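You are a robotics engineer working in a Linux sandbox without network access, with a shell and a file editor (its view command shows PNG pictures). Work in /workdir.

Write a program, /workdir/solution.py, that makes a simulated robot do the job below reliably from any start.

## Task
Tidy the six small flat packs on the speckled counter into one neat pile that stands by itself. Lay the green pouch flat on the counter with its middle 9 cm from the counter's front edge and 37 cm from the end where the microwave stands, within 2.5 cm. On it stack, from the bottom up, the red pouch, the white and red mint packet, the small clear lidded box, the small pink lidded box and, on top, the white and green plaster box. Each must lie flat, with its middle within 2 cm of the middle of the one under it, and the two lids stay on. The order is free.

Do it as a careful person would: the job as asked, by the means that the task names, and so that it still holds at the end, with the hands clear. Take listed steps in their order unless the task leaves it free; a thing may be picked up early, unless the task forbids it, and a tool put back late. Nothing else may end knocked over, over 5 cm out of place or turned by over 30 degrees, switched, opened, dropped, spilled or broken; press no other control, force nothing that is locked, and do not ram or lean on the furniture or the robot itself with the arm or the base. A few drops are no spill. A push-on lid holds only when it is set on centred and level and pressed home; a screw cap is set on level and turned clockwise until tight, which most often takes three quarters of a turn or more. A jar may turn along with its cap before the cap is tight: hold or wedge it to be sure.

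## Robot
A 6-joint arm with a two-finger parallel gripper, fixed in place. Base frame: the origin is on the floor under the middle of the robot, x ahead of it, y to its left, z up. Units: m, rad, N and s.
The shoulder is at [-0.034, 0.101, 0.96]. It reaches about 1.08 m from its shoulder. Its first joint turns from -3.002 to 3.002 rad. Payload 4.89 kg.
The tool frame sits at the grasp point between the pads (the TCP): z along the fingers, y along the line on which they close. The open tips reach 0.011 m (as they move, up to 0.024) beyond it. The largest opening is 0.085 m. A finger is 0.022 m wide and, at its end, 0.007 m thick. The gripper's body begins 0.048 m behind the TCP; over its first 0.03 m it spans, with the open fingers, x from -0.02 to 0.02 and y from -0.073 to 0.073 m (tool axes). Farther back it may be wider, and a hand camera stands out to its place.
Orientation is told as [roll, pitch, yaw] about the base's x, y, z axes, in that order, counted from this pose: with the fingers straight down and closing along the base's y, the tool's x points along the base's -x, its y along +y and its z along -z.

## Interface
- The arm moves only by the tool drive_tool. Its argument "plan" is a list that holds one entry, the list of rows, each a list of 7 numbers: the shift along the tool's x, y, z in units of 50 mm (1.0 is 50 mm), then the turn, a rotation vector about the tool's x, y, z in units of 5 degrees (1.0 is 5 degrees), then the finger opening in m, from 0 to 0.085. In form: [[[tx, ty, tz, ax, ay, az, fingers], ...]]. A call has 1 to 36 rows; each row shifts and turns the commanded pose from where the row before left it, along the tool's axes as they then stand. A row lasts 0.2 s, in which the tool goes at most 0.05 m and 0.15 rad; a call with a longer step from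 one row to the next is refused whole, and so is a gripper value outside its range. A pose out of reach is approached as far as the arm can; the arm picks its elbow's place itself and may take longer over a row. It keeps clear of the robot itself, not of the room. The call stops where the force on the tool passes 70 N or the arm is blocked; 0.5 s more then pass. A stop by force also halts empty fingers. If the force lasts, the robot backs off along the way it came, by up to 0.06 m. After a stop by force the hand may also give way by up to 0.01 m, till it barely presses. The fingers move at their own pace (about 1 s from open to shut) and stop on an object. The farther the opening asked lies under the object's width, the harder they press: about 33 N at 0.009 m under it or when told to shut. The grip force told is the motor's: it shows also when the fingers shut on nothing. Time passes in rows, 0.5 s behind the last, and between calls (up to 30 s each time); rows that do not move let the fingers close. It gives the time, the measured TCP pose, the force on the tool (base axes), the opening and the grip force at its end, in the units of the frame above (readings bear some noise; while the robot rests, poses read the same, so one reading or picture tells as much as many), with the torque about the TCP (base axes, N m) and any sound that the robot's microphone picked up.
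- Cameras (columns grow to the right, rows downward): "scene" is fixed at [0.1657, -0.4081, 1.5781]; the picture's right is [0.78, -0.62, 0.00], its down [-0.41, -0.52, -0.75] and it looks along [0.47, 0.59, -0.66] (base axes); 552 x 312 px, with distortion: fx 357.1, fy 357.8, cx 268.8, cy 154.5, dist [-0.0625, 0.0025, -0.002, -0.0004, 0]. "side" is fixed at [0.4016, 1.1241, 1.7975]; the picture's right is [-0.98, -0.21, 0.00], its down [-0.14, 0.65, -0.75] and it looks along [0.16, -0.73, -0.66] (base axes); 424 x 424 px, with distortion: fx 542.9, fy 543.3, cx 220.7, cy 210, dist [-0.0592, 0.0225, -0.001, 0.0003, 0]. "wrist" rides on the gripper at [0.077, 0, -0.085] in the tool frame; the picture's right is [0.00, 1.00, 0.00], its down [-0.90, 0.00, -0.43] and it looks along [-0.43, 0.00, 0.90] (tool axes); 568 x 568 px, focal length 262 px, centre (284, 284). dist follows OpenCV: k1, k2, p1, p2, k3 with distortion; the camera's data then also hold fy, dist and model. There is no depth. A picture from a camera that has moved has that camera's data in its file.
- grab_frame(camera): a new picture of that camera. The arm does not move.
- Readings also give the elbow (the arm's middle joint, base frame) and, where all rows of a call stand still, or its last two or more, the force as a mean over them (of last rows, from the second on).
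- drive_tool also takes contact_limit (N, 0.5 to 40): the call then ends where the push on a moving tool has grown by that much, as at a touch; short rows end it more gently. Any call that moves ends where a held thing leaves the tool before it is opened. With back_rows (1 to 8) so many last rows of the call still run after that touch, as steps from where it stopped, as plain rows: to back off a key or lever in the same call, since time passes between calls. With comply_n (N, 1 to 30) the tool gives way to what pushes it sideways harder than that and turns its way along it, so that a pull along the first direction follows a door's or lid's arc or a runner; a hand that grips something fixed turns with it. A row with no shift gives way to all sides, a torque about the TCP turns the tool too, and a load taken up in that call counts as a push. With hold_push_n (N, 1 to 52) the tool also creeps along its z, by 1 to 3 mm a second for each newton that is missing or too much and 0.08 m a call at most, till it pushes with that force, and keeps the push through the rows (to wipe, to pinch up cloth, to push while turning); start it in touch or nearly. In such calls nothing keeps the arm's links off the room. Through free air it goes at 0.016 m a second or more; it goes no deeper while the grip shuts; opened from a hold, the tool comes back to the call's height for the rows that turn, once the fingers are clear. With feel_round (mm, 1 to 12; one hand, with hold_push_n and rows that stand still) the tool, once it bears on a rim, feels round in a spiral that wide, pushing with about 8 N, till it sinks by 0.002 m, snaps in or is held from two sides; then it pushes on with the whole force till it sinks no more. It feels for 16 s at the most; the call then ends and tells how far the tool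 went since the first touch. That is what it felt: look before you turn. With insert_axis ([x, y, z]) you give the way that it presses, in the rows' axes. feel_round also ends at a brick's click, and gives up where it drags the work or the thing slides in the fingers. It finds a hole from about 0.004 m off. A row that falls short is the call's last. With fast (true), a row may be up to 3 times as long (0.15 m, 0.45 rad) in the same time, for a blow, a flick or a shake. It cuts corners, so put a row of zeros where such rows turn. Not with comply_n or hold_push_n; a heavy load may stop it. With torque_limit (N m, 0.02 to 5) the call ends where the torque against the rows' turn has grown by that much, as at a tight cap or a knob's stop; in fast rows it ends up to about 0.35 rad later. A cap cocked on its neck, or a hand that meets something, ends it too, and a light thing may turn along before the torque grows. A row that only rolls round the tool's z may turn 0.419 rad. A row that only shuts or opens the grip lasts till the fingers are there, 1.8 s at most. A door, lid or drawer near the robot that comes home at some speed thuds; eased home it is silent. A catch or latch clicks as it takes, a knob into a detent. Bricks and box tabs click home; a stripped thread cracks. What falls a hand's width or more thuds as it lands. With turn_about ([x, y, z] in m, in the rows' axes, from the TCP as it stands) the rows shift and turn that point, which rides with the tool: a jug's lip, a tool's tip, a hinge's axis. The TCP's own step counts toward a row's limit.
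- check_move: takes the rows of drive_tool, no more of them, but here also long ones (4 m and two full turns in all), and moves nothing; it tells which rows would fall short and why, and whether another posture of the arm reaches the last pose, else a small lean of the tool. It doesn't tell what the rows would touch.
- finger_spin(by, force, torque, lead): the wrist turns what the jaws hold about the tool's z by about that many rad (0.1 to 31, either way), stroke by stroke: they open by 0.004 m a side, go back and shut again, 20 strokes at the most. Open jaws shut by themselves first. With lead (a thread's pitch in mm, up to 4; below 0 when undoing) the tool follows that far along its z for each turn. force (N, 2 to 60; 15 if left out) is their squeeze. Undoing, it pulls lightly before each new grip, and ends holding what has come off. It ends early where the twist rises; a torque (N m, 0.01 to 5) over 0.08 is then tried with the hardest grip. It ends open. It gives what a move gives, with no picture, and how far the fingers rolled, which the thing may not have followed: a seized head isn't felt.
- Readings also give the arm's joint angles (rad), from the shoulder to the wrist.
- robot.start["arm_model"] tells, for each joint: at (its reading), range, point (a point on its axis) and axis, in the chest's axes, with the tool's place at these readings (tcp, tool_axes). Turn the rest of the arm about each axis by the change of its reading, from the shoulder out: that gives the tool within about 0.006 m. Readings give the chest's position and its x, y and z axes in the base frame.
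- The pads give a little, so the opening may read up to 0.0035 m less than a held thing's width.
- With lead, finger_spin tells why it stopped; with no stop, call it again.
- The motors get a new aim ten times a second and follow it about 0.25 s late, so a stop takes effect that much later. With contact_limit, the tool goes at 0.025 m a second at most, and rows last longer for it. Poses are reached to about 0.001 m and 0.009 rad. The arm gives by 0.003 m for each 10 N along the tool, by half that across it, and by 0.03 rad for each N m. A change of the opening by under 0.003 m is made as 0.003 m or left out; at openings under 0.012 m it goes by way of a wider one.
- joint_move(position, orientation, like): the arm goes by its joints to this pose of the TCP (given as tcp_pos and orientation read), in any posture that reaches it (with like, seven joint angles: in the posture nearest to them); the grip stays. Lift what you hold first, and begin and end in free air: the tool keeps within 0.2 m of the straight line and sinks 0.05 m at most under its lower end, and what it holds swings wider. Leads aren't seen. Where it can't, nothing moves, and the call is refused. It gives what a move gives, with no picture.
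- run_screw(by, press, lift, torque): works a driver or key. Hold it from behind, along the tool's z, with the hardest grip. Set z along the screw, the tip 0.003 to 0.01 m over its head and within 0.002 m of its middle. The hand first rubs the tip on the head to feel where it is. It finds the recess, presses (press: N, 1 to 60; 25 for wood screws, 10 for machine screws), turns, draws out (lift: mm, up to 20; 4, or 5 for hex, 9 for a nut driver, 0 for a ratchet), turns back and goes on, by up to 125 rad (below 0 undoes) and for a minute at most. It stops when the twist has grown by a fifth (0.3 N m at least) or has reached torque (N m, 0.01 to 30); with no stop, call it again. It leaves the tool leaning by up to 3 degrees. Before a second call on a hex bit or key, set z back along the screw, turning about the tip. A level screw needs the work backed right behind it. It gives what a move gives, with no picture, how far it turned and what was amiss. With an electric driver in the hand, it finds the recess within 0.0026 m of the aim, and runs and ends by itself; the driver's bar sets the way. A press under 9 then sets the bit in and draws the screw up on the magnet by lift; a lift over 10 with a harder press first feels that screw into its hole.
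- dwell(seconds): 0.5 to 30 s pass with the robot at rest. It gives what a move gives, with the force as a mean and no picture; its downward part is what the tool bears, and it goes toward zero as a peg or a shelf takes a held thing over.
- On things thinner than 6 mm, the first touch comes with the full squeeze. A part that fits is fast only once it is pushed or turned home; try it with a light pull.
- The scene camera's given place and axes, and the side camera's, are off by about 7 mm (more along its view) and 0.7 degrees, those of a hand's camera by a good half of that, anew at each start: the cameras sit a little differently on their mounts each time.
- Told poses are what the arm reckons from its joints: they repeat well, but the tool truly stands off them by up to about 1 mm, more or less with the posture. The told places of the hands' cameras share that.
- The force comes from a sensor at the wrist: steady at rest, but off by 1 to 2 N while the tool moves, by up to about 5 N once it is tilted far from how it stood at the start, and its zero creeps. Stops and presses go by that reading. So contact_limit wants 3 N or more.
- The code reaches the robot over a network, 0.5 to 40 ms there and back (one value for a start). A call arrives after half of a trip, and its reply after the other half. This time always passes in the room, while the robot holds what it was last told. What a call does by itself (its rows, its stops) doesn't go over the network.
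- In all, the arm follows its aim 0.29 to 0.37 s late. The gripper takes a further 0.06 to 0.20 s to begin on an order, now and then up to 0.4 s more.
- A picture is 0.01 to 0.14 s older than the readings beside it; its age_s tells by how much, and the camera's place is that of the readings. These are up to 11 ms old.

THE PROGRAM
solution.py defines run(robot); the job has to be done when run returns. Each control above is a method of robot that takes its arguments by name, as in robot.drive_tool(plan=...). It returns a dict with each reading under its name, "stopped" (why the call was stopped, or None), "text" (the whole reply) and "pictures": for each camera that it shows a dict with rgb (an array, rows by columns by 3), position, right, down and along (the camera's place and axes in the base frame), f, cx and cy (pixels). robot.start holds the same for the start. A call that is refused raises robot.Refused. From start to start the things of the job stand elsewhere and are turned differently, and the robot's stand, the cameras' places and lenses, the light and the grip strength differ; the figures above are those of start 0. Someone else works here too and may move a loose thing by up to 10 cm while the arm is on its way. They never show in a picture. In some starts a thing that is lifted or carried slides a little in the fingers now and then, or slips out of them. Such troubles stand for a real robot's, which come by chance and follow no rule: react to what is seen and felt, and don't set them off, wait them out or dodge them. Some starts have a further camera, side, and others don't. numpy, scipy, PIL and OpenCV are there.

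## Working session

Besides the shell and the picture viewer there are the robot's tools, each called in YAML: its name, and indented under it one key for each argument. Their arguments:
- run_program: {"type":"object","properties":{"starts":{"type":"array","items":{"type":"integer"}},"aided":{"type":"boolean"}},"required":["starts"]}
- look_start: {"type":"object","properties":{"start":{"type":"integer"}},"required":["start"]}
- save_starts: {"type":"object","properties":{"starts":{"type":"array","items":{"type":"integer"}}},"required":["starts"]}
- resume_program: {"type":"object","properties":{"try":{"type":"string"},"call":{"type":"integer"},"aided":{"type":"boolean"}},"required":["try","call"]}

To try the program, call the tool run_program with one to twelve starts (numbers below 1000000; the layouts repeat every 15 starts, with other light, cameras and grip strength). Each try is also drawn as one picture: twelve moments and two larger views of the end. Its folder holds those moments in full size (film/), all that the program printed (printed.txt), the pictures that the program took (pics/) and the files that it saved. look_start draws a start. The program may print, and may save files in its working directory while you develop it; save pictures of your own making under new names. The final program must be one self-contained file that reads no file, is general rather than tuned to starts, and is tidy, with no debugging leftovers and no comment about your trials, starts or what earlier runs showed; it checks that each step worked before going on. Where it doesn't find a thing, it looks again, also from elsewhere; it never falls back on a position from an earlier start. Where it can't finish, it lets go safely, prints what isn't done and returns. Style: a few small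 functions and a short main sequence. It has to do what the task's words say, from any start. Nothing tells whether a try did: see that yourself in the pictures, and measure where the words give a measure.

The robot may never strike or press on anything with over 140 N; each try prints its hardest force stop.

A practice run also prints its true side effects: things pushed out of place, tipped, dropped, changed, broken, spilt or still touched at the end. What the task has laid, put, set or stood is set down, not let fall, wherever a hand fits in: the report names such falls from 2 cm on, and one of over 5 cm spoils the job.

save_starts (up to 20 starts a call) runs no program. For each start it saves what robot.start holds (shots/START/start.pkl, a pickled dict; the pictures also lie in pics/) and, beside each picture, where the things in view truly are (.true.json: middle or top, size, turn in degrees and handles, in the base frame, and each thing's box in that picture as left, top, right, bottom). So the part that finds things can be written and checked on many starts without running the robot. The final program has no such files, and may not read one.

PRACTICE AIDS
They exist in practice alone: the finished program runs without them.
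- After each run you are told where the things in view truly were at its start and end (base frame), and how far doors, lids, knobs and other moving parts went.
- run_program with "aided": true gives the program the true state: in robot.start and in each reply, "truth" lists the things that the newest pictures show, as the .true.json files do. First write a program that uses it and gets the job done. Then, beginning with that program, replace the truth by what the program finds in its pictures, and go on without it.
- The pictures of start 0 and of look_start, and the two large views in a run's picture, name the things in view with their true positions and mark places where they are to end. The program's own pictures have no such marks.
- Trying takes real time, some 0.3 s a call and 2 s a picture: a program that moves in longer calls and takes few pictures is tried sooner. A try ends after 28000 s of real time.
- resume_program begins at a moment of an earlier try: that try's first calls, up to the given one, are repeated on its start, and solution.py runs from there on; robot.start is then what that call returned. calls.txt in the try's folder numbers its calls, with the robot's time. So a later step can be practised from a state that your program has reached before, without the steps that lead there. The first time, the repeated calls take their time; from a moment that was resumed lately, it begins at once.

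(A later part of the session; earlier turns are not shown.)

```bash
cd /workdir && cat src/p1_core.py src/p2_vision.py
```

```text
"""Stack the six flat packs on the counter.

The wrist camera finds the counter's corner and then the packs. Each pack is slid free if need be,
pinched by its sides and set down on the pile, and a new look after every step decides the next one.

Lengths are in metres and angles in degrees. Once the counter is found, all places are in its
frame: the origin is the top's front corner at the microwave end, x runs into the counter, y along
it towards that end, z up.

A spot is where a pack lies: [x, y, z of its underside, direction of its long side].
A stance is a pose of the hand: [x, y, z of the TCP, heading, lean]. The fingers lean from the
vertical towards the heading, and the line on which they close is always level.
"""
from collections import namedtuple
from itertools import combinations, dropwhile, islice, product

import cv2
import numpy as np
from scipy.optimize import least_squares
from scipy.spatial.transform import Rotation
from scipy.stats import siegelslopes


class Pack(namedtuple("Pack", "name length width height squeeze bar colour marks", defaults=(None, None))):
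    """A pack's outer size, how far under its width the fingers close, and what it looks like.

    A match counts if its score is over the bar. The colour is the chroma by which the pack differs
    from the counter. A white pack bears it only in its printed marks: (from and to along its
    length, width, strength).
    """

    @property
    def half(self):
        return np.array([self.length, self.width, self.height]) / 2

    @property
    def thin(self):
        return self.height < 0.01

    @property
    def bite(self):
        """How far down its sides the fingertips reach, and so how far it can slide down between them."""
        return min(self.height - 0.001, 0.017)

    @property
    def goal(self):
        return np.r_[PILE, sum(pack.height for pack in PACKS[:PACKS.index(self)]), 0]


GREEN = Pack("green pouch", 0.110, 0.075, 0.007, 0.013, 0.25, (-0.18, -0.28))
RED = Pack("red pouch", 0.110, 0.075, 0.007, 0.013, 0.25, (0.74, -0.35))
MINT = Pack("mint packet", 0.100, 0.060, 0.008, 0.005, 0.2, (0.28, -0.08),
            ((0.034, 0.05, 0.06, 0.9), (0.009, 0.028, 0.05, 0.6), (-0.02, -0.002, 0.022, 0.5)))
CLEAR = Pack("clear box", 0.093, 0.078, 0.036, 0.005, 0.45)
PINK = Pack("pink box", 0.083, 0.073, 0.030, 0.005, 0.25, (0.42, 0.4))
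PLASTER = Pack("plaster box", 0.075, 0.060, 0.018, 0.005, 0.08, (-0.08, -0.025),
               ((-0.0375, -0.03, 0.06, 1), (0.007, 0.02, 0.05, 0.6)))
PACKS = (GREEN, RED, MINT, CLEAR, PINK, PLASTER)

PILE = np.array([0.09, -0.37])
WORKTOP = (0, 0.33, -0.95, 0)  # the x and y range in which there is room for packs
OPEN = 0.085
MARGIN = 0.005

# What is built in around the work place, as x, y and z ranges in the counter's frame.
KITCHEN = np.array([
    [0.194, 0.532, -0.517, -0.025, 0.012, 0.290],  # microwave
    [0.149, 0.194, -0.382, -0.366, 0.060, 0.245],  # its handle
    [0.164, 0.194, -0.484, -0.434, 0.132, 0.182],  # its dial
    [0.188, 0.194, -0.500, -0.418, 0.038, 0.060],  # its buttons
    [0.280, 0.562, -0.870, -0.610, 0.012, 0.320],  # air fryer
    [0.212, 0.282, -0.760, -0.720, 0.058, 0.148],  # its handle
    [0.262, 0.282, -0.805, -0.675, 0.210, 0.250],  # its dials
    [0.060, 0.337, -1.070, -0.900, 0.000, 0.190],  # toaster
    [0.037, 0.072, -1.040, -0.945, 0.020, 0.180],  # its controls
    [-0.02, 0.612, 0.0300, 0.6000, -0.85, 0.025],  # chest fridge
    [0.292, 0.612, -1.500, 0.0000, 0.550, 1.200],  # wall cupboards
])
FIXTURES = np.c_[(KITCHEN[:, ::2] + KITCHEN[:, 1::2]) / 2, np.diff(KITCHEN)[:, ::2] / 2,
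                 np.zeros(len(KITCHEN))]
COUNTER = np.array([0.3, -1.0, -0.405, 0.3, 1.0, 0.4, 0.0])

# Stances for the camera: to calibrate it, and to look for the packs (further rounds if one is missing).
CALIBRATION = [[0.04, -0.15, 0.14, -70, 10], [0.04, -0.25, 0.14, 70, 10], [0.06, -0.15, 0.2, 0, 25],
               [0.06, -0.37, 0.2, 0, 25], [0.08, -0.6, 0.22, 0, 0]]
LOOKOUTS = [[[0.06, y, 0.2, 0, lean] for y, lean in ((-0.76, 25), (-0.58, 25), (-0.15, 25), (-0.37, 10))],
            [[0.08, y, 0.14, 0, 40] for y in (-0.25, -0.48, -0.66, -0.82)],
            [[0.05, y, 0.17, heading, 25]
             for y, heading in ((-0.8, 30), (-0.62, -30), (-0.47, 30), (-0.27, -30), (-0.1, 0))]]


class Setback(Exception):
    """A step did not work; the job goes on from a new look."""


# ---------------------------------------------------------------- geometry

def wrap(angle):
    """The same axis direction, between -90 and 90."""
    return (angle + 90) % 180 - 90


def turned(angle):
    """The matrix (or matrices) of a turn about the vertical."""
    return Rotation.from_rotvec(np.multiply.outer(angle, [0.0, 0.0, 1.0]), degrees=True).as_matrix()


def tool_axes(stance):
    angles = np.stack([-stance[..., 4], stance[..., 3]], -1)
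    return Rotation.from_euler("yz", angles, degrees=True).as_matrix() * [-1, 1, -1]


def finger_reach(opening):
    return np.interp(opening, [0, 0.04, 0.06, 0.075, OPEN], [0.0238, 0.0224, 0.0187, 0.0144, 0.011])


def tips_at(point, heading, lean, opening):
    """The stance with the fingertips over the point and their lowest edge at its height."""
    reach, tilt = finger_reach(opening), np.radians(lean)
    offset = [-(reach - 0.005) * np.sin(tilt), 0, reach * np.cos(tilt) + 0.011 * np.sin(tilt)]
    return np.r_[point + turned(heading) @ offset, heading, lean]


def backed_off(stance, rise):
    """The stance drawn back along the fingers until it is higher by rise."""
    along = tool_axes(stance)[:, 2]
    return stance + np.r_[along * rise / along[2], 0, 0]


def shifted(place, x=0.0, y=0.0, z=0.0):
    return place + np.r_[x, y, z, np.zeros(len(place) - 3)]


def between(stops, step=0.01, turn=5.0):
    """Stances or spots in small steps along the straight legs that join the stops."""
    steps = [stops[0]]
    for a, b in zip(stops, stops[1:]):
        count = max(np.linalg.norm((b - a)[:3]) / step, np.linalg.norm((b - a)[3:]) / turn, 1)
        steps += list(np.linspace(a, b, int(np.ceil(count)) + 1)[1:])
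    return np.array(steps)


def around(spot, reach):
    """The area (x from, x to, y from, y to) within reach of the spot."""
    return np.repeat(spot[:2], 2) + [-reach, reach] * 2


def overlapping(pack, spot, spots, reach=-0.004):
    """Those of the other packs that lie over or under this one, or within reach of it."""
    def outline(p, s, extra):
        return tuple(1000 * s[:2]), tuple(2000 * (p.half[:2] + extra)), s[3]

    own = outline(pack, spot, reach)
    return {p: s for p, s in spots.items()
            if p.name != pack.name and cv2.rotatedRectangleIntersection(own, outline(p, s, 0))[0]}


def hand_balls(stances, opening):
    """Balls [x, y, z, radius] that cover the fingers, the gripper's body and its camera."""
    reach, half = finger_reach(opening), opening / 2
    balls = [(0, 0, -back, 0.054) for back in (0.125, 0.15, 0.175, 0.2)]
    balls += [(0.04 * np.cos(a), 0.04 * np.sin(a), -0.085, 0.015) for a in np.radians(range(0, 360, 20))]
    for side in (-1, 1):
        for x in (-1, 1):
            balls += [(0.007 * x, side * (half + 0.0035), reach - back, 0.004) for back in (0.004, 0.011)]
            balls += [(0.005 * x, side * (half + 0.007), reach - back, 0.008) for back in (0.02, 0.03)]
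        balls += [(0, side * (0.8 * half + 0.011), reach - 0.048, 0.017),
                  (0, side * (0.7 * half + 0.026), -0.05, 0.019),
                  (0, side * (0.3 * half + 0.042), -0.072, 0.019),
                  (0.078, side * 0.008, -0.1, 0.019)]
    balls = np.array(balls)
    centres = stances[:, None, :3] + balls[:, :3] @ tool_axes(stances).transpose(0, 2, 1)
    return np.dstack([centres, np.tile(balls[:, 3], (len(stances), 1))])


def wrist_balls(stances, shoulder, berth):
    """Balls that cover the wrist and the forearm's end, or None if the arm cannot take a stance well."""
    along = tool_axes(stances)[:, :, 2]
    third = stances[:, :3] - 0.242 * along
    out = (third - shoulder) @ [1, 1j, 0]
    if abs(out).min() < 0.18:
        return None
    swing = np.angle(out) - np.arcsin(0.134 / abs(out))
    across = np.stack([-np.sin(swing), np.cos(swing), 0 * swing], -1)
    link = np.cross(along, across)
    link /= np.linalg.norm(link, axis=1, keepdims=True)
    second = third - 0.1 * link
    first = second - 0.127 * across
    if np.linalg.norm(first - shoulder, axis=1).max() > 0.805 or abs((along * across).sum(1)).max() > 0.6:
        return None
    centres = np.stack([third, (second + third) / 2, second, (first + second) / 2, first], 1)
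    return np.dstack([centres, berth + np.tile([0.06, 0.06, 0.07, 0.06, 0.08], (len(stances), 1))])


def pack_balls(pack, spots):
    """Points (balls without a radius) along the upper and lower rim of a pack."""
    rim = [p for t in np.linspace(-1, 1, 9) for p in ((t, -1), (t, 1), (-1, t), (1, t))]
    points = np.array([(u, v, w) for u, v in rim for w in (0.4, 2)]) * pack.half
    points = spots[:, None, :3] + points @ turned(spots[:, 3]).transpose(0, 2, 1)
    return np.dstack([points, np.zeros(points.shape[:2])])


def obstacles(spots, but=None):
    """Boxes [middle, half size, direction]. What may be set down on is lowered by the margin."""
    packs = [np.r_[shifted(s, z=p.height / 2 - MARGIN)[:3], p.half + [0.003, 0.003, 0], s[3]]
             for p, s in spots.items() if p != but]
    return np.vstack([FIXTURES, COUNTER, *packs])


def gap(balls, boxes):
    """The least distance between any of the balls and any of the boxes."""
    balls = balls.reshape(-1, 4)
    local = (balls[:, :3] - boxes[:, None, :3]) @ turned(boxes[:, 6])
    outside = np.maximum(abs(local) - boxes[:, None, 3:6], 0)
    return (np.linalg.norm(outside, axis=-1) - balls[:, 3]).min()


# ---------------------------------------------------------------- the arm

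class Arm:
    """Moves the hand from stance to stance in the counter's frame."""

    def __init__(self, robot):
        self.robot = robot
        self.origin, self.bearing = np.zeros(3), 0.0
        self.mount = np.zeros(6)  # the wrist camera's shift and turn from its told place
        self.tint = np.zeros(2)  # the counter's chroma in that camera
        self.berth = 0.0  # extra room for the arm's links, which grows if they ever meet something
        self.opening = OPEN
        self.reading = robot.start
        self.aim = self.measured_axes()

    def local(self, point):
        return (np.asarray(point) - self.origin) @ turned(self.bearing)

    def measured_axes(self):
        return Rotation.from_euler("xyz", self.reading["orientation"]).as_matrix() * [-1, 1, -1]

    @property
    def stance(self):
        axes = turned(-self.bearing) @ self.aim
        heading = np.arctan2(-axes[0, 1], axes[1, 1])
        lean = np.arctan2(-axes[2, 0], -axes[2, 2])
        return np.r_[self.local(self.reading["tcp_pos"]), np.degrees([heading, lean])]

    @property
    def shoulder(self):
        start = self.robot.start
        return self.local(np.add(start["chest position"], start["arm_model"]["point"][0]))

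    def clearance(self, stops, opening, boxes):
        stances = between(stops)
        wrist = wrist_balls(stances, self.shoulder, self.berth)
        return -1 if wrist is None else gap(np.hstack([hand_balls(stances, opening), wrist]), boxes)

    def drive(self, rows, **options):
        for first in range(0, len(rows), 36):
            self.reading = self.robot.drive_tool(plan=[rows[first:first + 36]], **options)
            if self.reading["stopped"]:
                self.berth += 0.015 * ("blocked" in self.reading["stopped"])
                break

    def move(self, target, step=0.03, touch=None):
        """Go straight to the stance. With touch (N), stop at a contact; tells whether it arrived."""
        stances = between([self.stance, target], step, 6.0)
        axes = [turned(-self.bearing) @ self.aim, *tool_axes(stances[1:])]
        rows = [np.r_[(q - p)[:3] @ a / 0.05, Rotation.from_matrix(a.T @ b).as_rotvec(degrees=True) / 5,
                      self.opening].tolist()
                for p, q, a, b in zip(stances, stances[1:], axes, axes[1:])]
        self.drive(rows, **({"contact_limit": touch} if touch else {}))
        self.aim = turned(self.bearing) @ axes[-1]
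        askew = Rotation.from_matrix(self.aim.T @ self.measured_axes()).magnitude()
        if askew > 0.01:
            self.aim = self.measured_axes()
        short = np.linalg.norm((self.stance - target)[:3])
        return not self.reading["stopped"] and askew < 0.03 and short < 0.015

    def follow(self, *stops, **options):
        """Go from stop to stop for as long as each is reached; tells whether all were."""
        return all(self.move(stop, **options) for stop in stops)

    def go(self, *stops, **options):
        if not self.follow(*stops, **options):
            raise Setback(f"a move ended early ({self.reading['stopped'] or 'out of reach'})")

    def set_fingers(self, opening):
        self.opening = float(opening)
        self.drive([[0.0] * 6 + [self.opening]])

    def pause(self):
        self.set_fingers(self.opening)

    def weigh(self):
        """The upward force on the hand at rest."""
        self.pause()
        return self.reading["force"][2]

    def holds(self, span):
        return self.reading["grip_width"] < span + 0.003 and self.reading["grip_force"] > 1.5


# ---------------------------------------------------------------- pictures

def blurred(image, sigma):
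    return cv2.GaussianBlur(image, (0, 0), sigma)


def grid(area, z, cell):
    """Level points over the area (x from, x to, y from, y to); rows go with x, columns with y."""
    x, y = np.meshgrid(np.arange(*area[:2], cell), np.arange(*area[2:], cell), indexing="ij")
    return np.dstack([x, y, np.full_like(x, z)])


class View:
    """A picture of the wrist camera, and how its pixels relate to the counter's frame."""

    def __init__(self, arm):
        arm.pause()
        self.arm, self.picture = arm, arm.robot.grab_frame(camera="wrist")["pictures"]["wrist"]
        self.image = np.log(blurred(np.float32(self.picture["rgb"]), 0.6) + 8)
        self.centre = np.array([self.picture["cx"], self.picture["cy"]]) - 0.5
        right, down = (np.indices(self.image.shape[1::-1]).T - self.centre).T / self.picture["f"]
        between_fingers = (abs(right) < 4 * arm.opening - 0.03) & (down < 0.68)
        self.free = np.uint8((down < 0.09) | between_fingers).T.copy()

    def pose(self):
        """The camera's place and its axes (as columns), corrected for how it sits on its mount."""
        told = Rotation.from_matrix(np.transpose([self.picture[k] for k in ("right", "down", "along")]))
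        axes = (told * Rotation.from_rotvec(self.arm.mount[3:])).as_matrix()
        place = self.picture["position"] + told.apply(self.arm.mount[:3])
        return self.arm.local(place), turned(-self.arm.bearing) @ axes

    def pixels(self, points):
        place, axes = self.pose()
        seen = (points - place) @ axes
        return np.float32(seen[..., :2] / np.maximum(seen[..., 2:], 0.005) * self.picture["f"] + self.centre)

    def rays(self, pixels):
        return np.insert((pixels - self.centre) / self.picture["f"], 2, 1, axis=-1) @ self.pose()[1].T

    def on_counter(self, pixels):
        place, rays = self.pose()[0], self.rays(pixels)
        return place - rays * place[2] / np.minimum(rays[..., 2:], -0.01)

    def sample(self, points):
        """The colours (logarithms) at a grid of points, and which of them are in free view."""
        pixels = self.pixels(points)
        return (cv2.remap(self.image, pixels, None, cv2.INTER_LINEAR, borderMode=cv2.BORDER_REPLICATE),
                cv2.remap(self.free, pixels, None, cv2.INTER_NEAREST) > 0)

    def unhindered(self, points, z):
        """Whether the sight lines through the points come down to level z over the counter."""
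        place = self.pose()[0]
        lines = np.float32((points - place) * (z - place[2]) / (points[..., 2:] - place[2])).T + 1e-9
        free = (place[0] + lines[0] > 0.002) & (place[1] + lines[1] < -0.002)
        for box in KITCHEN:
            walls = np.float32(box.reshape(3, 2).T + [[-0.003], [0.003]] - place)[..., None, None] / lines
            free &= np.maximum(walls.min(0).max(0), 0) > np.minimum(walls.max(0).min(0), 1)
        return free.T


def grain(colours, size):
    """The fine pattern of light and dark, without shadows."""
    grey = colours.mean(2)
    return grey - blurred(grey, size)


def chroma(colours):
    """Red against green and blue against green: what stays the same in light and shade."""
    return colours[..., ::2] - colours[..., 1:2]


# ---------------------------------------------------------------- finding the counter

def agreement(first, second, points):
    """Where two views show the same pattern at the points, as they do on a real surface."""
    (a, in_a), (b, in_b) = first.sample(points), second.sample(points)
    a, b = grain(a, 2), grain(b, 2)
    return in_a & in_b & (blurred(a * b, 3) > 0.4 * blurred(a * a + b * b, 3) + 0.0005)


def find_level(arm, first, second):
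    """Put the origin on the largest patterned level surface ahead of the hand, and note its tint."""
    place = first.pose()[0]
    drops = np.arange(0.2, 0.6, 0.005)
    levels = [place + grid((0, 2 * drop, -drop, drop), -drop, drop / 100) for drop in drops]
    points = max((points[agreement(first, second, points)] for points in levels), key=len)
    if len(points) < 2000:
        raise Setback("the counter is not in view")
    arm.tint = np.median(chroma(first.sample(points[None])[0])[0], axis=0)
    arm.origin = arm.origin + turned(arm.bearing) @ [np.percentile(points[:, 0], 25), place[1], points[0, 2]]


def speckled(view, points):
    """Which points of a millimetre grid show the counter's stone, and which are in view."""
    colours, seen = view.sample(points)
    plain = np.linalg.norm(blurred(chroma(colours), 1) - view.arm.tint, axis=2) < 0.17
    mottled = cv2.cornerMinEigenVal(blurred(colours.mean(2), 1), 21) > 2.5e-4
    stone = cv2.morphologyEx(np.uint8(seen & plain & mottled), cv2.MORPH_OPEN, np.ones((13, 13)))
    patches = cv2.connectedComponents(stone)[1]
    return patches == 1 + np.bincount(patches.ravel(), minlength=2)[1:].argmax(), seen


def find_edges(arm, views):
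    """Put the frame on the counter's front edge, and on its end if the first view shows that."""
    front, end = [], None
    for view in reversed(views):
        points = grid((-0.25, 0.25, -0.5, 0.5), 0, 0.001) + [0, view.pose()[0][1], 0]
        stone, seen = speckled(view, points)
        columns = np.flatnonzero(stone.sum(0) > 25)
        if len(columns) < 150:
            raise Setback("the counter is not in view")
        rows = stone.argmax(0)[columns]
        front += list(points[rows, columns][::5])
        beyond = seen[int(np.median(rows)), columns[-1] + 30:].any()
        end = points[0, columns[-1], 1] + 0.003 if beyond else None  # the rounded rim hides the last bit
    slope, x = siegelslopes(*np.transpose(front)[:2])
    y = views[0].pose()[0][1] if end is None else end
    arm.origin = arm.origin + turned(arm.bearing) @ [x + slope * y, y, 0]
    arm.bearing -= np.degrees(np.arctan(slope))
    return end is not None


def shared_marks(first, second):
    """Pixel pairs at which two views show the same speckles of the counter."""
    points = grid((0.005, 0.18, -0.9, -0.005), 0, 0.001)
    (a, in_a), (b, in_b) = first.sample(points), second.sample(points)
    a, b = (np.uint8(np.clip(128 + 200 * grain(colours, 12), 0, 255)) for colours in (a, b))
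    marks = cv2.goodFeaturesToTrack(a, 150, 0.05, 12, mask=cv2.erode(np.uint8(in_a & in_b), np.ones((25, 25))))
    if marks is None:
        return np.zeros((2, 0, 2))
    there = cv2.calcOpticalFlowPyrLK(a, b, marks, None, winSize=(25, 25), maxLevel=2)[0]
    back = cv2.calcOpticalFlowPyrLK(b, a, there, None, winSize=(25, 25), maxLevel=2)[0]
    sure = np.linalg.norm(back - marks, axis=2)[:, 0] < 0.3
    return [view.pixels(points[0, 0] + 0.001 * np.c_[found[sure, 0, ::-1], np.zeros(sure.sum())])
            for view, found in ((first, marks), (second, there))]


def calibrate(arm, views):
    """Fit the camera's seat on its mount and the counter's height, so that all views agree."""
    def misfit(values):
        arm.mount, arm.origin[2] = values[:6], values[6]
        apart = [(a.on_counter(in_a) - b.on_counter(in_b))[:, :2].ravel() for a, b, in_a, in_b in pairs]
        return np.concatenate([*apart, arm.mount / 20]) * 1000

    for spread in (1.0, 0.3):
        pairs = [(a, b, *shared_marks(a, b)) for a, b in combinations(views, 2)]
        guess = np.r_[arm.mount, arm.origin[2]]
        fit = least_squares(misfit, guess, loss="cauchy", f_scale=spread, x_scale=0.001)
    if len(fit.fun) < 300 or np.median(abs(misfit(fit.x))) > 0.5:
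        raise Setback("the views of the counter do not agree")


# ---------------------------------------------------------------- finding the packs

def local_mean(values, weights, sigma, doubt=1e-4):
    """The mean of the weighted values near each point; it tends to 0 where weights are under doubt."""
    if values.ndim == 3:
        return np.dstack([local_mean(layer, weights, sigma, doubt) for layer in cv2.split(values)])
    return blurred(values * weights, sigma) / (blurred(np.float32(weights), sigma) + doubt)


def likeness(pack, view, points, z, cell):
    """How much each point of a grid looks like the pack (1 at the most), and which are in view."""
    colours, seen = view.sample(points)
    seen &= view.unhindered(points, z)
    hue = blurred(chroma(colours), 0.001 / cell) - view.arm.tint
    vivid = np.linalg.norm(hue, axis=2)
    plain = seen & (vivid < 0.15)
    hue -= local_mean(hue, plain & (grain(colours, 0.01 / cell) > 0), 0.015 / cell, doubt=0.05)
    if not pack.colour:  # clear plastic veils the speckles and is faintly blue at its walls
        rough = np.sqrt(local_mean(grain(colours, 0.004 / cell) ** 2, seen, 0.002 / cell))
        smooth = (2 - 2.5 * rough / (local_mean(rough, plain, 0.04 / cell) + 1e-4)).clip(0, 1)
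        blue = hue[..., 1] - hue[..., 0]
        blue -= local_mean(blue, plain, 0.006 / cell)
        red = hue[..., 0] > 0.12  # red print under it shows through, but pale
        match = np.where(red, 0.7, 0.2 + 0.6 * smooth + 12 * blue)
        return (match - 10 * np.maximum(vivid - np.where(red, 0.3, 0.2), 0)).clip(0, 1), seen
    relative = (blurred(hue, 0.0015 / cell) @ [1, 1j]) / complex(*pack.colour)
    match = (2 * relative.real - 3 * np.maximum(abs(relative.imag) - 0.1, 0) - 0.2).clip(0, 1)
    if pack.marks:  # what is dark speaks for the pack in its colour, and against it in any other
        grey = blurred(colours.mean(2), 0.002 / cell)
        dark = cv2.dilate(grey, np.ones((int(0.02 / cell) | 1,) * 2)) - grey
        match = (1.5 * match - 0.5) * (dark / 0.7).clip(0, 1)
    return match, seen


def pattern(pack, direction, cell):
    """The likeness that the pack would show, and the area in which that is expected."""
    size = int(0.075 / cell)
    u, v = (np.indices((2 * size + 1,) * 2).T - size).dot(turned(direction)[:2, :2] * cell).T

    def patch(start, end, width):
        inside = np.minimum(np.minimum(u - start, end - u), width / 2 - abs(v))
        return np.clip(0.5 + inside / (2 * cell), 0, 1)

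    marks = pack.marks or [(-pack.length / 2, pack.length / 2, pack.width, 1)]
    length, width = 2 * pack.half[:2] + (0 if pack.marks else 0.012)
    return sum(mark[3] * patch(*mark[:3]) for mark in marks), patch(-length / 2, length / 2, width)


def best_match(pack, views, others, area, z, directions, cell):
    """The spot at height z in the area that fits the views best, and a score of up to 1.

    Views from straight above count most, and no pack can lie inside a fixture.
    """
    reach = int(0.075 / cell) * cell
    points = grid(np.add(area, [-reach, reach + cell] * 2), z + pack.height * (1 if pack.marks else 0.9), cell)
    total, weight = 0, 1e-9
    for view in views:
        match, seen = likeness(pack, view, points, z, cell)
        sight = view.pose()[0] - points
        steepness = seen * (sight[..., 2] / np.linalg.norm(sight, axis=2)) ** 10
        total, weight = total + match * steepness, weight + steepness
    match, seen = total / weight, weight > 1e-6
    for other, spot in others.items():
        if other != pack and spot[2] + other.height > z + 0.001:
            seen &= (abs((points - spot[:3]) @ turned(spot[3]))[..., :2] > other.half[:2] + 0.002).any(2)
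    solid = (abs(points[..., None, :] - FIXTURES[:, :3]) < FIXTURES[:, 3:6] - [0.008, 0.008, 0]).all(3).any(2)
    shown = np.float32(np.dstack([2 * match * seen, -0.5 * seen, -0.5 * match ** 2 * seen - solid]))
    found = []
    for direction in directions:
        expected, within = pattern(pack, direction, cell)
        template = np.float32(np.dstack([expected, expected ** 2, within]) / (expected ** 2).sum())
        _, score, _, (column, row) = cv2.minMaxLoc(cv2.matchTemplate(shown, template, cv2.TM_CCORR))
        found.append((score, area[0] + row * cell, area[2] + column * cell, z, direction))
    return np.array(max(found)[1:]), max(found)[0]


def refine(pack, views, others, spot):
    """The best spot within a few millimetres and degrees of the given one, and its score."""
    directions = np.add.outer(spot[3] + np.arange(-6, 7), [0, 180] if pack.marks else [0]).ravel()
    spot, score = best_match(pack, views, others, around(spot, 0.006), spot[2], directions, 0.001)
    return np.r_[spot[:3], wrap(spot[3])], score


def locate(pack, views, others, z, area):
    """Search the area coarsely, then finely: the best spot and its score."""
    spot, _ = best_match(pack, views, others, area, z, range(0, 360 if pack.marks else 180, 6), 0.003)
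    return refine(pack, views, others, spot)


def take_stock(views, known):
    """Where the packs are, listed from the bottom up. One that is covered lies where it was last seen.

    The last one known was handled last, so it may have come down on any of the others.
    """
    found, spots = {}, {}
    for pack in [p for p in PACKS if p not in known] + list(known)[::-1]:
        lower = {p: s for p, s in known.items() if p != pack and p not in found}
        if pack in known and overlapping(pack, known[pack], found):
            found[pack] = known[pack]
            continue
        others = {p: s for p, s in lower.items() if PACKS.index(p) < PACKS.index(pack)} | found
        beneath = overlapping(pack, known[pack], lower) if found and pack in known else lower
        searches = [(0, WORKTOP)] + [(s[2] + p.height, around(s, 0.08)) for p, s in beneath.items()]
        spot, score = max((locate(pack, views, others, *search) for search in searches), key=lambda fit: fit[1])
        if score > pack.bar:
            found[pack] = spot
    for pack, spot in reversed(found.items()):
        z = max((s[2] + p.height for p, s in overlapping(pack, spot, spots).items()), default=0)
        if abs(z - spot[2]) > 0.001:
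            spot = locate(pack, views, found, z, around(spot, 0.02))[0]
        spots[pack] = spot
    return spots
```

```bash
cd /workdir && cat src/p3_plan.py src/p4_main.py
```

```text
# ---------------------------------------------------------------- planning

Carry = namedtuple("Carry", "hover opening span grip squeeze way place")
Slide = namedtuple("Slide", "hover opening start end")
Shove = namedtuple("Shove", "hover opening start end")


def lane(stance):
    """A stance high over the counter's front edge, where the hand can travel and turn freely."""
    return np.r_[0.02, stance[1], 0.17, stance[3:]]


def carry_way(pack, spot, goal, spots, berth):
    """Spots through which a held pack goes: just over what is within the berth, up only beside the goal.

    On the last leg it is high enough to clear the pile even if it has slid down in the fingers.
    """
    front = min(spot[0], max(goal[0], PILE[0]))
    beside = np.clip(spot[1], goal[1] - 0.13, goal[1] + 0.13)
    way = np.array([spot, [front, *spot[1:]], [front, spot[1], 0, goal[3]], [front, beside, 0, goal[3]],
                    [front, beside, 0, goal[3]], goal])
    for legs, floor, sag in ((way[:4], spot[2], 0), (way[4:], goal[2], pack.bite)):
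        tops = [s[2] + p.height + sag + 0.008 for at in between(legs, 0.02, 15)
                for p, s in overlapping(pack, at, spots, berth).items()]
        legs[:, 2] = max(way[0, 2], floor + 0.015, *tops)
    return [*way, goal]


def grasps(pack, spot):
    """Ways to pinch a pack, the plainest first: its outline along the hand, heading, lean, offset."""
    outlines = [(pack, 0), (pack._replace(length=pack.width, width=pack.length), 90)]
    leans = (5, 15) if pack.thin else (5, 15, 25)
    ways = [(lean + 1000 * back + abs(heading) / 10 + turn / 2, outline, heading, lean, back)
            for (outline, turn), lean, back in product(outlines, leans, (0, 0.008, 0.016, 0.024))
            for heading in wrap(spot[3] + turn) + np.array([-180, 0, 180])
            if outline.width < OPEN - 0.005 and abs(heading) < 110 and back < outline.length / 4]
    return [way[1:] for way in sorted(ways)]


def plan_carry(arm, pack, spot, goal, spots):
    """The first grasp with which the pack gets from its spot to the goal without touching anything."""
    boxes = obstacles(spots, but=pack)
    for (outline, heading, lean, back), play in product(grasps(pack, spot), (0.02, 0.012)):
        def holding(at, squeeze=pack.squeeze):
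            tips = at[:3] + turned(at[3]) @ [-back, 0, pack.height - pack.bite]
            return tips_at(tips, at[3], lean, outline.width - squeeze)

        start, opening = np.r_[spot[:3], heading], min(outline.width + play, OPEN)
        grip, place = holding(start, 0), holding(goal)
        hover = backed_off(grip, 0.06)
        if any(arm.clearance(stops, opening, boxes) < MARGIN
               for stops in ([grip], [place, backed_off(place, 0.06)], [lane(hover), hover, grip])):
            continue
        for berth in (0.012, 0.045, 0.1):
            way = carry_way(outline, start, goal, spots, berth)
            stances = [holding(at) for at in way]
            if (arm.clearance([grip, *stances], outline.width, boxes) > MARGIN
                    and gap(pack_balls(outline, between(way)), boxes) > MARGIN / 2):
                return Carry(hover, opening, outline.width, grip, holding(start), stances[:-1], place)
    return None


def can_stroke(arm, stances, opening, boxes):
    """Whether the hand can come down to the first stance, go through all of them and leave again."""
    hover, leave = backed_off(stances[0], 0.05), backed_off(stances[-1], 0.05)
    return all(arm.clearance(stops, opening, boxes) > MARGIN
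               for stops in (stances, [lane(hover), hover, stances[0]], [stances[-1], leave, lane(leave)]))


def can_slide(pack, spot, end, boxes):
    """Whether the pack stays on the counter on its way to the end, and gets no nearer to anything."""
    room = min(MARGIN, gap(pack_balls(pack, spot[None]), boxes) - 0.001)
    return (end[0] > min(0.055, spot[0] - 0.01) and end[1] < -0.04
            and gap(pack_balls(pack, between([spot, end])), boxes) > room)


def presses(arm, pack, spot, boxes):
    """Ways in which two fingertips can press on a pack, the plainest first: (opening, stance)."""
    ways = product((0, 20, -20, 40, -40, 60, -60), (10, 20, 30, 40, 48, 55), np.arange(0, 0.045, 0.008),
                   (pack.width - 0.02, 0.02, 0.002))
    for heading, lean, back, opening in sorted(ways, key=lambda w: abs(w[0]) / 2 + w[1] + 1000 * (w[2] - w[3])):
        tips = [[-back, side * (opening / 2 + 0.004), 0] for side in (-1, 1)] @ turned(-heading)
        start = tips_at(spot[:3] + tips.mean(0) + [0, 0, pack.height], heading, lean, opening)
        on_pack = (abs(tips @ turned(spot[3])) < pack.half - [0.006, 0.005, 0]).all()
        if on_pack and can_stroke(arm, [start], opening, boxes):
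            yield opening, start


def plan_slide(arm, pack, goal, spots):
    """The shortest slide after which the pack can be carried, even if it lags behind the fingers."""
    spot, boxes = spots[pack], obstacles(spots, but=pack)
    starts = list(islice(presses(arm, pack, spot, boxes), 12))
    shifts = np.array(list(product(np.arange(-0.21, 0.07, 0.03), np.arange(-0.12, 0.13, 0.03), [0],
                                   (0, 25, -25, 50, -50))))
    for shift in shifts[np.argsort(np.hypot(shifts[:, 0], 1.5 * shifts[:, 1]) + abs(shifts[:, 3]) / 300)]:
        end = spot + shift
        if not (starts and end[0] < max(spot[0] + 0.001, 0.12) and can_slide(pack, spot, end, boxes)
                and all(plan_carry(arm, pack, at, goal, spots) for at in (spot + 0.7 * shift, end))):
            continue
        for opening, start in starts:
            stop = np.r_[end[:3] + turned(shift[3]) @ (start[:3] - spot[:3]), start[3] + shift[3], start[4]]
            if can_stroke(arm, [start, stop], opening, boxes):
                return Slide(backed_off(start, 0.05), opening, start, stop)
    raise Setback(f"there is no way to take the {pack.name}")


def plan_shove(arm, pack, spots):
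    """The shortest push on a pack's raised side that gets it off what it leans on."""
    spot = spots[pack] * [1, 1, 0, 1]
    under = overlapping(pack, spot, spots, 0.004)
    beside = obstacles({p: s for p, s in spots.items() if p not in under}, but=pack)
    levels = sorted(s[2] + p.height + 0.002 for p, s in spots.items() if p != pack)
    for length, side in product(np.arange(0.02, 0.12, 0.01), range(4)):
        ahead = turned(spot[3] + 90 * side)[:, 0]
        end = shifted(spot, *length * ahead)
        if overlapping(pack, end, under, 0.008) or not can_slide(pack, spot, end, beside):
            continue
        for level, lean, heading in product(levels, (5, 20, 35), (0, 30, -30, 60, -60)):
            rim = spot[:3] - (pack.half[side % 2] + 0.007) * ahead + [0, 0, level]
            start = tips_at(rim - (0.015 + pack.height / 2) * ahead, heading, lean, 0)
            stop = tips_at(rim + length * ahead, heading, lean, 0)
            if can_stroke(arm, [start, stop], 0, obstacles(spots, but=pack)):
                return Shove(backed_off(start, 0.05), 0, start, stop)
    raise Setback(f"there is no way to get the {pack.name} to lie flat")


def lies_flat(pack, spots):
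    """Whether the pack lies on the counter, or with its middle on the highest pack under it."""
    spot = spots[pack]
    bearers = [(p, s) for p, s in overlapping(pack, spot, spots).items() if s[2] + p.height > spot[2] - 0.001]
    return spot[2] == 0 or any((abs((spot - s)[:3] @ turned(s[3])) < p.half + pack.height / 4)[:2].all()
                               for p, s in bearers)


def plan_move(arm, pack, goal, spots):
    """Carry the pack to the goal or, where the fingers cannot take it, bring it to where they can."""
    spot, flat = spots[pack], lies_flat(pack, spots)
    if flat or pack.thin:
        plan = plan_carry(arm, pack, spot * [1, 1, flat, 1], goal, spots)
        if plan:
            return plan
    return plan_shove(arm, pack, spots) if spot[2] else plan_slide(arm, pack, goal, spots)


def next_move(arm, left, spots):
    """The pack to move and its goal: the next one onto the pile, unless another is in the way there."""
    def fits(pack, goal):
        return (all(s[2] + p.height < goal[2] + 0.001 for p, s in overlapping(pack, goal, spots, 0.003).items())
                and plan_carry(arm, pack, goal, goal, spots))

    if fits(left[0], left[0].goal):
        return left[0], left[0].goal
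    for pack in sorted(spots.keys() & left[1:], key=lambda p: np.linalg.norm(spots[p][:2] - PILE))[:1]:
        for y in sorted(np.arange(-0.85, -0.05, 0.03), key=lambda y: abs(y - spots[pack][1])):
            if abs(y - PILE[1]) > 0.14 and fits(pack, np.array([0.08, y, 0, 0])):
                return pack, np.array([0.08, y, 0, 0])
    raise Setback(f"there is no room for the {left[0].name} on the pile")


# ---------------------------------------------------------------- looking round

def look_from(arm, stance):
    """A view from the stance, or from as near to it as the arm gets."""
    arm.move(np.array(stance, float))
    return View(arm)


def travel(arm, target, opening, spots):
    """Bring the empty hand to the stance: directly if there is room, else along the front edge."""
    room = min(0.02, np.linalg.norm((target - arm.stance)[:3]) / 3)
    if arm.clearance([arm.stance, target], max(arm.opening, opening), obstacles(spots)) < room:
        arm.go(lane(arm.stance))
        arm.opening = opening
        arm.go(lane(target))
    arm.opening = opening
    arm.go(target)


def find_corner(arm, lean):
    """Follow the counter's front edge to its end, and return a view of that corner."""
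    cramped = max(0.45 - arm.reading["tcp_pos"][0], 0)  # near its base the arm has no room to lean the hand
    stance = np.r_[shifted(arm.stance, x=cramped, z=0.03)[:3], 0, lean]
    first = look_from(arm, stance)
    second = look_from(arm, shifted(stance, y=-np.copysign(0.05, arm.reading["tcp_pos"][1])))
    find_level(arm, first, second)
    at_end, ahead = find_edges(arm, [second]), 0
    for _ in range(10):
        over_corner = at_end
        view = look_from(arm, [0.08, -0.15 if at_end else ahead, 0.24, 0, 0])
        at_end, ahead = find_edges(arm, [view]), 0.2
        if at_end and over_corner:
            return view
    raise Setback("the counter's end is not in view")


def find_counter(arm):
    """Put the arm's frame on the counter's corner and calibrate the camera; tells whether that worked."""
    for lean in (20, 35, 5):
        try:
            corner = find_corner(arm, lean)
            views = [look_from(arm, stance) for stance in CALIBRATION]
            calibrate(arm, [corner, *views[:-1]])
            if find_edges(arm, [corner, views[-1]]):
                return True
        except Setback as setback:
            print(f"Looking again: {setback}")
    return False


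def still_to_stack(spots):
    def in_place(pack):
        return pack in spots and np.linalg.norm((spots[pack] - pack.goal)[:3] * [1, 1, 3]) < 0.008

    return list(dropwhile(in_place, PACKS))


def survey(arm, known, rounds):
    """Where the packs lie, after so many rounds of looking, or more while one of them is missing."""
    views = []
    for done, stances in enumerate(LOOKOUTS, 1):
        for stance in np.array(stances):
            if arm.clearance([stance, lane(stance)], OPEN, obstacles(known)) > 0.01:
                travel(arm, stance, OPEN, known)
                views.append(View(arm))
        spots = take_stock(views, known)
        if len(spots) == len(PACKS) and done >= rounds:
            return spots
    for pack in list(known)[-1:] + still_to_stack(spots)[:1]:
        if pack not in spots:
            raise Setback(f"the {pack.name} is not in view")
    return spots


def look_closer(arm, pack, spots):
    """The pack's spot as seen from just over it, provided that it has not been moved."""
    views, spot = [View(arm)], spots[pack]
    near, score = refine(pack, views, spots, spot)
    _, best = locate(pack, views, spots, spot[2], around(spot, 0.11))
    if score < max(pack.bar / 2, best - 0.05):
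        raise Setback(f"the {pack.name} is no longer where it was")
    return near


# ---------------------------------------------------------------- handling

def press(arm, unloaded, lowest):
    """Lower the hand by millimetres until it bears on something; tells whether it does."""
    while arm.reading["force"][2] < unloaded + 3:
        if arm.stance[2] < lowest or not arm.move(shifted(arm.stance, z=-0.001)):
            return False
    return True


def slide(arm, plan):
    """Press two fingertips on the pack and draw it over the counter; False if it is felt too high."""
    try:
        if not arm.follow(backed_off(plan.start, 0.008), shifted(plan.start, z=0.003), touch=6):
            return False
        unloaded = arm.weigh()
        for stance in between([plan.start, plan.end], 0.02, 10)[1:]:
            if not press(arm, unloaded, plan.end[2] - 0.004):
                raise Setback("there is no pack under the fingers")
            arm.go(np.r_[stance[:2], arm.stance[2], stance[3:]], step=0.005, touch=12)
        return True
    finally:
        arm.move(shifted(arm.stance, z=0.006))
        arm.move(backed_off(arm.stance, 0.045))


def shove(arm, plan):
    """Push the pack sideways with shut fingers."""
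    try:
        arm.go(plan.start, plan.end, step=0.005, touch=8)
    finally:
        arm.move(backed_off(arm.stance, 0.05))


def grip(arm, pack, plan):
    """Close the fingers up to the pack, then squeeze it with their tips kept at one height."""
    arm.go(backed_off(plan.grip, pack.height / 2 + 0.008), touch=8)
    arm.go(plan.grip, step=0.003, touch=6)
    arm.move(plan.grip)
    arm.set_fingers(plan.span)
    arm.opening = plan.span - pack.squeeze
    arm.move(plan.squeeze)
    for _ in range(6):
        width = arm.reading["grip_width"]
        arm.pause()
        if arm.holds(plan.span) and abs(arm.reading["grip_width"] - width) < 0.0003:
            return
    raise Setback(f"the fingers did not get hold of the {pack.name}")


def set_down(arm, stance, depth):
    """Lower what is held until it rests, at most to depth under the stance; tells whether it does."""
    unloaded = arm.weigh()
    arm.move(shifted(stance, z=0.003), step=0.002, touch=5)
    return press(arm, unloaded, stance[2] - depth)


def carry(arm, pack, plan):
    """Take the pack to its place. If it cannot be set down there, put it back."""
    passed = []
    try:
        grip(arm, pack, plan)
        for stance in plan.way:
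            arm.go(stance, step=0.02 if passed else 0.005)
            passed.append(stance)
            if not arm.holds(plan.span):
                raise Setback(f"the {pack.name} slipped out of the fingers")
        if not set_down(arm, plan.place, 0.005):
            raise Setback(f"there is nothing to set the {pack.name} on")
    except Setback:
        if arm.holds(plan.span):
            arm.follow(*reversed(passed), step=0.02)
            set_down(arm, np.r_[arm.stance[:2], plan.squeeze[2], arm.stance[3:]], 0.1)
        raise
    finally:
        arm.set_fingers(plan.opening)
        arm.move(backed_off(arm.stance, 0.05), step=0.015)


def move_pack(arm, pack, goal, spots):
    """Go to the pack, look again, and move it. The spots then list it last, where it should be."""
    spots[pack] = spots.pop(pack)
    plan = plan_move(arm, pack, goal, spots)
    if not isinstance(plan, Shove):
        travel(arm, plan.hover, plan.opening, spots)
        spots[pack] = look_closer(arm, pack, spots)
        plan = plan_move(arm, pack, goal, spots)
    travel(arm, plan.hover, plan.opening, spots)
    if isinstance(plan, Slide) and not slide(arm, plan):
        plan = plan_shove(arm, pack, spots)
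        travel(arm, plan.hover, plan.opening, spots)
    if isinstance(plan, Shove):
        shove(arm, plan)
    elif isinstance(plan, Carry):
        spots[pack] = goal
        carry(arm, pack, plan)


def stack(arm):
    """Stack the packs, with a look at the counter after every step; tells which ones are left."""
    spots, left, setbacks = {}, PACKS, 0
    for _ in range(30):
        try:
            spots = survey(arm, spots, rounds=1 + setbacks // 2 % len(LOOKOUTS))
            left = still_to_stack(spots)
            if not left:
                break
            move_pack(arm, *next_move(arm, left, spots), spots)
            setbacks = 0
        except Setback as setback:
            print(f"Looking again: {setback}")
            setbacks += 1
    return left


def run(robot):
    arm = Arm(robot)
    left = stack(arm) if find_counter(arm) else PACKS
    if left:
        print("Not done. Still to be stacked:", ", ".join(pack.name for pack in left))
    else:
        print("The pile is complete.")
```

```bash
cd /workdir && cat dev/trace.py; echo ------; cat dev/offs.py; echo ------; cat dev/drop.py; echo -----; cat dev/cov3.py; ls runs | tail -30
```

```text
import pickle as _pk, builtins as _b, time as _t
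np.set_printoptions(precision=4,suppress=True,linewidth=200)
_LOG=open('log.txt','w'); _SHOTS=[]; _S={'arm':None,'truth':{},'tag':('start',),'corner':None}
def log(*a):
    _b.print(f"{_S['arm'].reading['t']:6.1f}" if _S['arm'] else '',*a,file=_LOG); _LOG.flush()
def print(*a): log('!!',*a); _b.print(*a)
def _things(r):
    t=r.get('truth') or []; return t['things'] if isinstance(t,dict) else t
def _truth(things):
    out={}
    for t in things:
        if 'size' not in t or 'centre' not in t: continue
        c=np.array(t['centre']); n=t['name']
        pack={'kelp pouch':GREEN,'chilli pouch':RED,'mint packet':MINT,'plaster box':PLASTER}.get(n)
        if pack: out[pack]=np.r_[c[:2],c[2]-pack.height/2-0.0002,wrap(t['yaw']+90),t.get('tilt',0)]
        if n=='food box lid':
            pack=CLEAR if t['size'][0]>0.088 else PINK
            out[pack]=np.r_[c[:2],c[2]+0.004-pack.height,wrap(t['yaw']),t.get('tilt',0)]
    return out
def _err(p,s):
    if p not in _S['truth']: return ''
    t=_S['truth'][p]; a=_S['arm']; d=np.r_[(s[:3]-a.local(t[:3]))*1000,wrap(s[3]-t[3]+a.bearing)]
    return ' err '+' '.join(f'{x:.0f}' for x in d)+(f' TILT {t[4]}' if t[4]>1 else '')+(' BAD' if abs(d).max()>4.5 else '')
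_Arm=Arm
class Arm(_Arm):
    def __init__(s,robot):
        super().__init__(robot); _S['arm']=s; _S['truth'].update(_truth(_things(robot.start)))
        if PINK in _S['truth']: _S['corner']=np.r_[_S['truth'][PINK][:2]-[0.082,-0.8],0.85]
    def drive(s,rows,**o):
        super().drive(rows,**o)
        for k in s.reading:
            if 'leant' in k or 'touch' in k or ('hardest' in k and s.reading[k]!=_S.get(k)): _S[k]=s.reading[k]; print('CONTACT',k,s.reading[k],s.stance)
        if s.reading['stopped']: log('   stopped',s.reading['stopped'][:70],s.stance,s.reading['force'])
_View=View
class View(_View):
    def __init__(s,arm):
        robot=arm.robot
        class R:
            def __getattr__(_,k): return getattr(robot,k)
            def grab_frame(_,**k):
                r=robot.grab_frame(**k); _S['seen']=_truth(_things(r)); _S['truth'].update(_S['seen']); return r
        arm.robot=R(); super().__init__(arm); arm.robot=robot
        pic=dict(s.picture); pic['rgb']=cv2.imencode('.png',pic['rgb'])[1]
        pic.update(tag=_S['tag'],stance=arm.stance,opening=arm.opening,origin=arm.origin.copy(),bearing=arm.bearing,mount=arm.mount.copy(),tint=arm.tint,t=arm.reading['t'],truth={p.name:np.r_[arm.local(v[:3]),v[3]-arm.bearing] for p,v in _S['seen'].items()})
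        _SHOTS.append(pic)
def _wrap(name,before=None,after=None):
    f=globals()[name]
    def g(*a,**k):
        if before: before(*a,**k)
        r=f(*a,**k)
        if after: after(r,*a,**k)
        return r
    globals()[name]=g
def _tag(*t): _S['tag']=t
_wrap('find_edges',after=lambda r,arm,v:log('edges',r,arm.origin if _S['corner'] is None else ((arm.origin-_S['corner'])*1000).round(1),round(arm.bearing,2)))
_wrap('survey',before=lambda arm,k,rounds:_tag('survey',{p.name:s for p,s in k.items()}))
_SC={}
_wrap('refine',after=lambda r,p,*a:_SC.setdefault(p,[]).append(round(r[1],2)))
_wrap('take_stock',before=lambda *a:_SC.clear(),after=lambda r,v,k:log('stock',len(v),*[f"\n          {p.name:12} {r[p] if p in r else 'MISSING'} {_SC.get(p)}{_err(p,r[p]) if p in r else ''}" for p in PACKS if p not in r or p not in k or abs((r[p]-k[p])[:3]).max()>0.003 or 'BAD' in _err(p,r[p]) or (p in _SC and (max(_SC[p])<p.bar+0.12 or r[p][2]>0))]))
_wrap('look_closer',before=lambda arm,p,s:(_SC.clear(),_tag('hover',p.name,{q.name:v for q,v in s.items()})),after=lambda r,arm,p,s:log('closer',r,_SC[p],_err(p,r)))
_wrap('plan_move',after=lambda r,arm,p,g,s:log('plan',p.name,type(r).__name__,r.hover,r.opening,(r.end-r.start) if not isinstance(r,Carry) else r.span))
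_wrap('grip',after=lambda r,arm,p,plan:log('gripped',arm.reading['grip_width'],arm.reading['grip_force'],arm.reading['force']))
_wrap('set_down',after=lambda r,arm,st,d:log('set down',r,((arm.stance-st)[:3]*1000).round(1),arm.reading['force'],arm.reading['grip_width']))
_wrap('slide',after=lambda r,arm,plan:log('slid',r))
_wrap('shove',after=lambda r,arm,plan:log('shoved',plan.start,plan.end-plan.start))
_run=run
def run(robot):
    try: _run(robot)
    finally: _pk.dump(_SHOTS,open('shots.pkl','wb'))
------

_O={}
Pack.goal=property(lambda s:np.r_[PILE+_O.get(s.name,0),sum(p.height for p in PACKS[:PACKS.index(s)]),0])
_run2=run
def run(robot):
    key=tuple(np.round(robot.start['tcp_pos'],2)); i=int(np.argmin([np.linalg.norm(np.subtract(k,key)) for k in _KEYS]))
    dirs=[(0,1),(0,-1),(-1,0),(0.5,0.87),(-0.7,-0.7)]
    for j,p in enumerate(PACKS[i%2:5:2]): _O[p.name]=0.017*np.array(dirs[(i//2+j)%5])
    log('offsets',_O); _run2(robot)
_KEYS=[[0.3767, 0.4303, 1.0648], [0.4509, 0.1295, 1.1641], [0.5546, -0.0817, 1.1473], [0.5512, 0.089, 1.1343], [0.5966, 0.0336, 1.1401], [0.4554, 0.3428, 1.1168]]
------

_D={(0.37, 0.47, 1.11): (None, 0.072, -0.062, -0.07, -0.075, -0.06), (0.47, -0.28, 1.09): (None, None, None, -0.035, None, -0.04), (0.55, -0.08, 1.09): (None, None, -0.33, -0.06, -0.062, -0.05), (0.4, 0.2, 1.17): (None, None, -0.04, -0.043, None, -0.045)}
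_carry=carry; _done=set(); _spots={}
_wrap('move_pack',before=lambda arm,p,g,s:_spots.update(s))
def carry(arm,pack,plan):
    here=arm.robot.start['tcp_pos']; dy=_D[min(_D,key=lambda k:np.linalg.norm(np.subtract(k,here)))][PACKS.index(pack)]
    if pack in _done or dy is None: return _carry(arm,pack,plan)
    y=(_spots[RED][1] if pack==GREEN else PILE[1])+dy
    try:
        grip(arm,pack,plan)
        for i,st in enumerate(plan.way):
            a=arm.stance
            if i>1 and (a[1]-y)*(st[1]-y)<0:
                arm.go(a+(st-a)*(y-a[1])/(st[1]-a[1]),step=0.02); _done.add(pack); raise Setback(f'TEST DROP {pack.name} {dy}')
            arm.go(st,step=0.02 if i else 0.005)
        _done.add(pack); raise Setback('TEST DROP at the end')
    finally:
        arm.set_fingers(plan.opening); arm.move(backed_off(arm.stance,0.05),step=0.015)
-----
import pickle,numpy as np
np.set_printoptions(precision=3,suppress=True,linewidth=200)
R=sum((pickle.load(open(f'../v/covb{i}.pkl','rb')) for i in (0,1)),[])
for n in ('green pouch','red pouch','mint packet','clear box','pink box'):
    A=np.array([r[4] for r in R if r[2]==n and np.linalg.norm(r[3])<8]); print(n,len(A),'null gain plain',np.percentile(A[:,1],[50,90,100]),'parallax',np.percentile(A[:,4],[50,90,100]))
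    seen=set()
    for r in R:
        if r[2]==n and np.linalg.norm(r[3])>=8 and r[0] not in seen: seen.add(r[0]); print('    ',r[0],r[3].round(),r[4])
028_start100
028_start13
028_start220
028_start235
029_start205
029_start216
029_start230
029_start237
029_start250
029_start265
030_start400
030_start401
030_start402
030_start403
030_start404
030_start405
030_start406
030_start407
030_start408
030_start409
030_start410
030_start411
031_start402
032_start404
033_start238
033_start246
033_start251
033_start258
033_start261
033_start272
```

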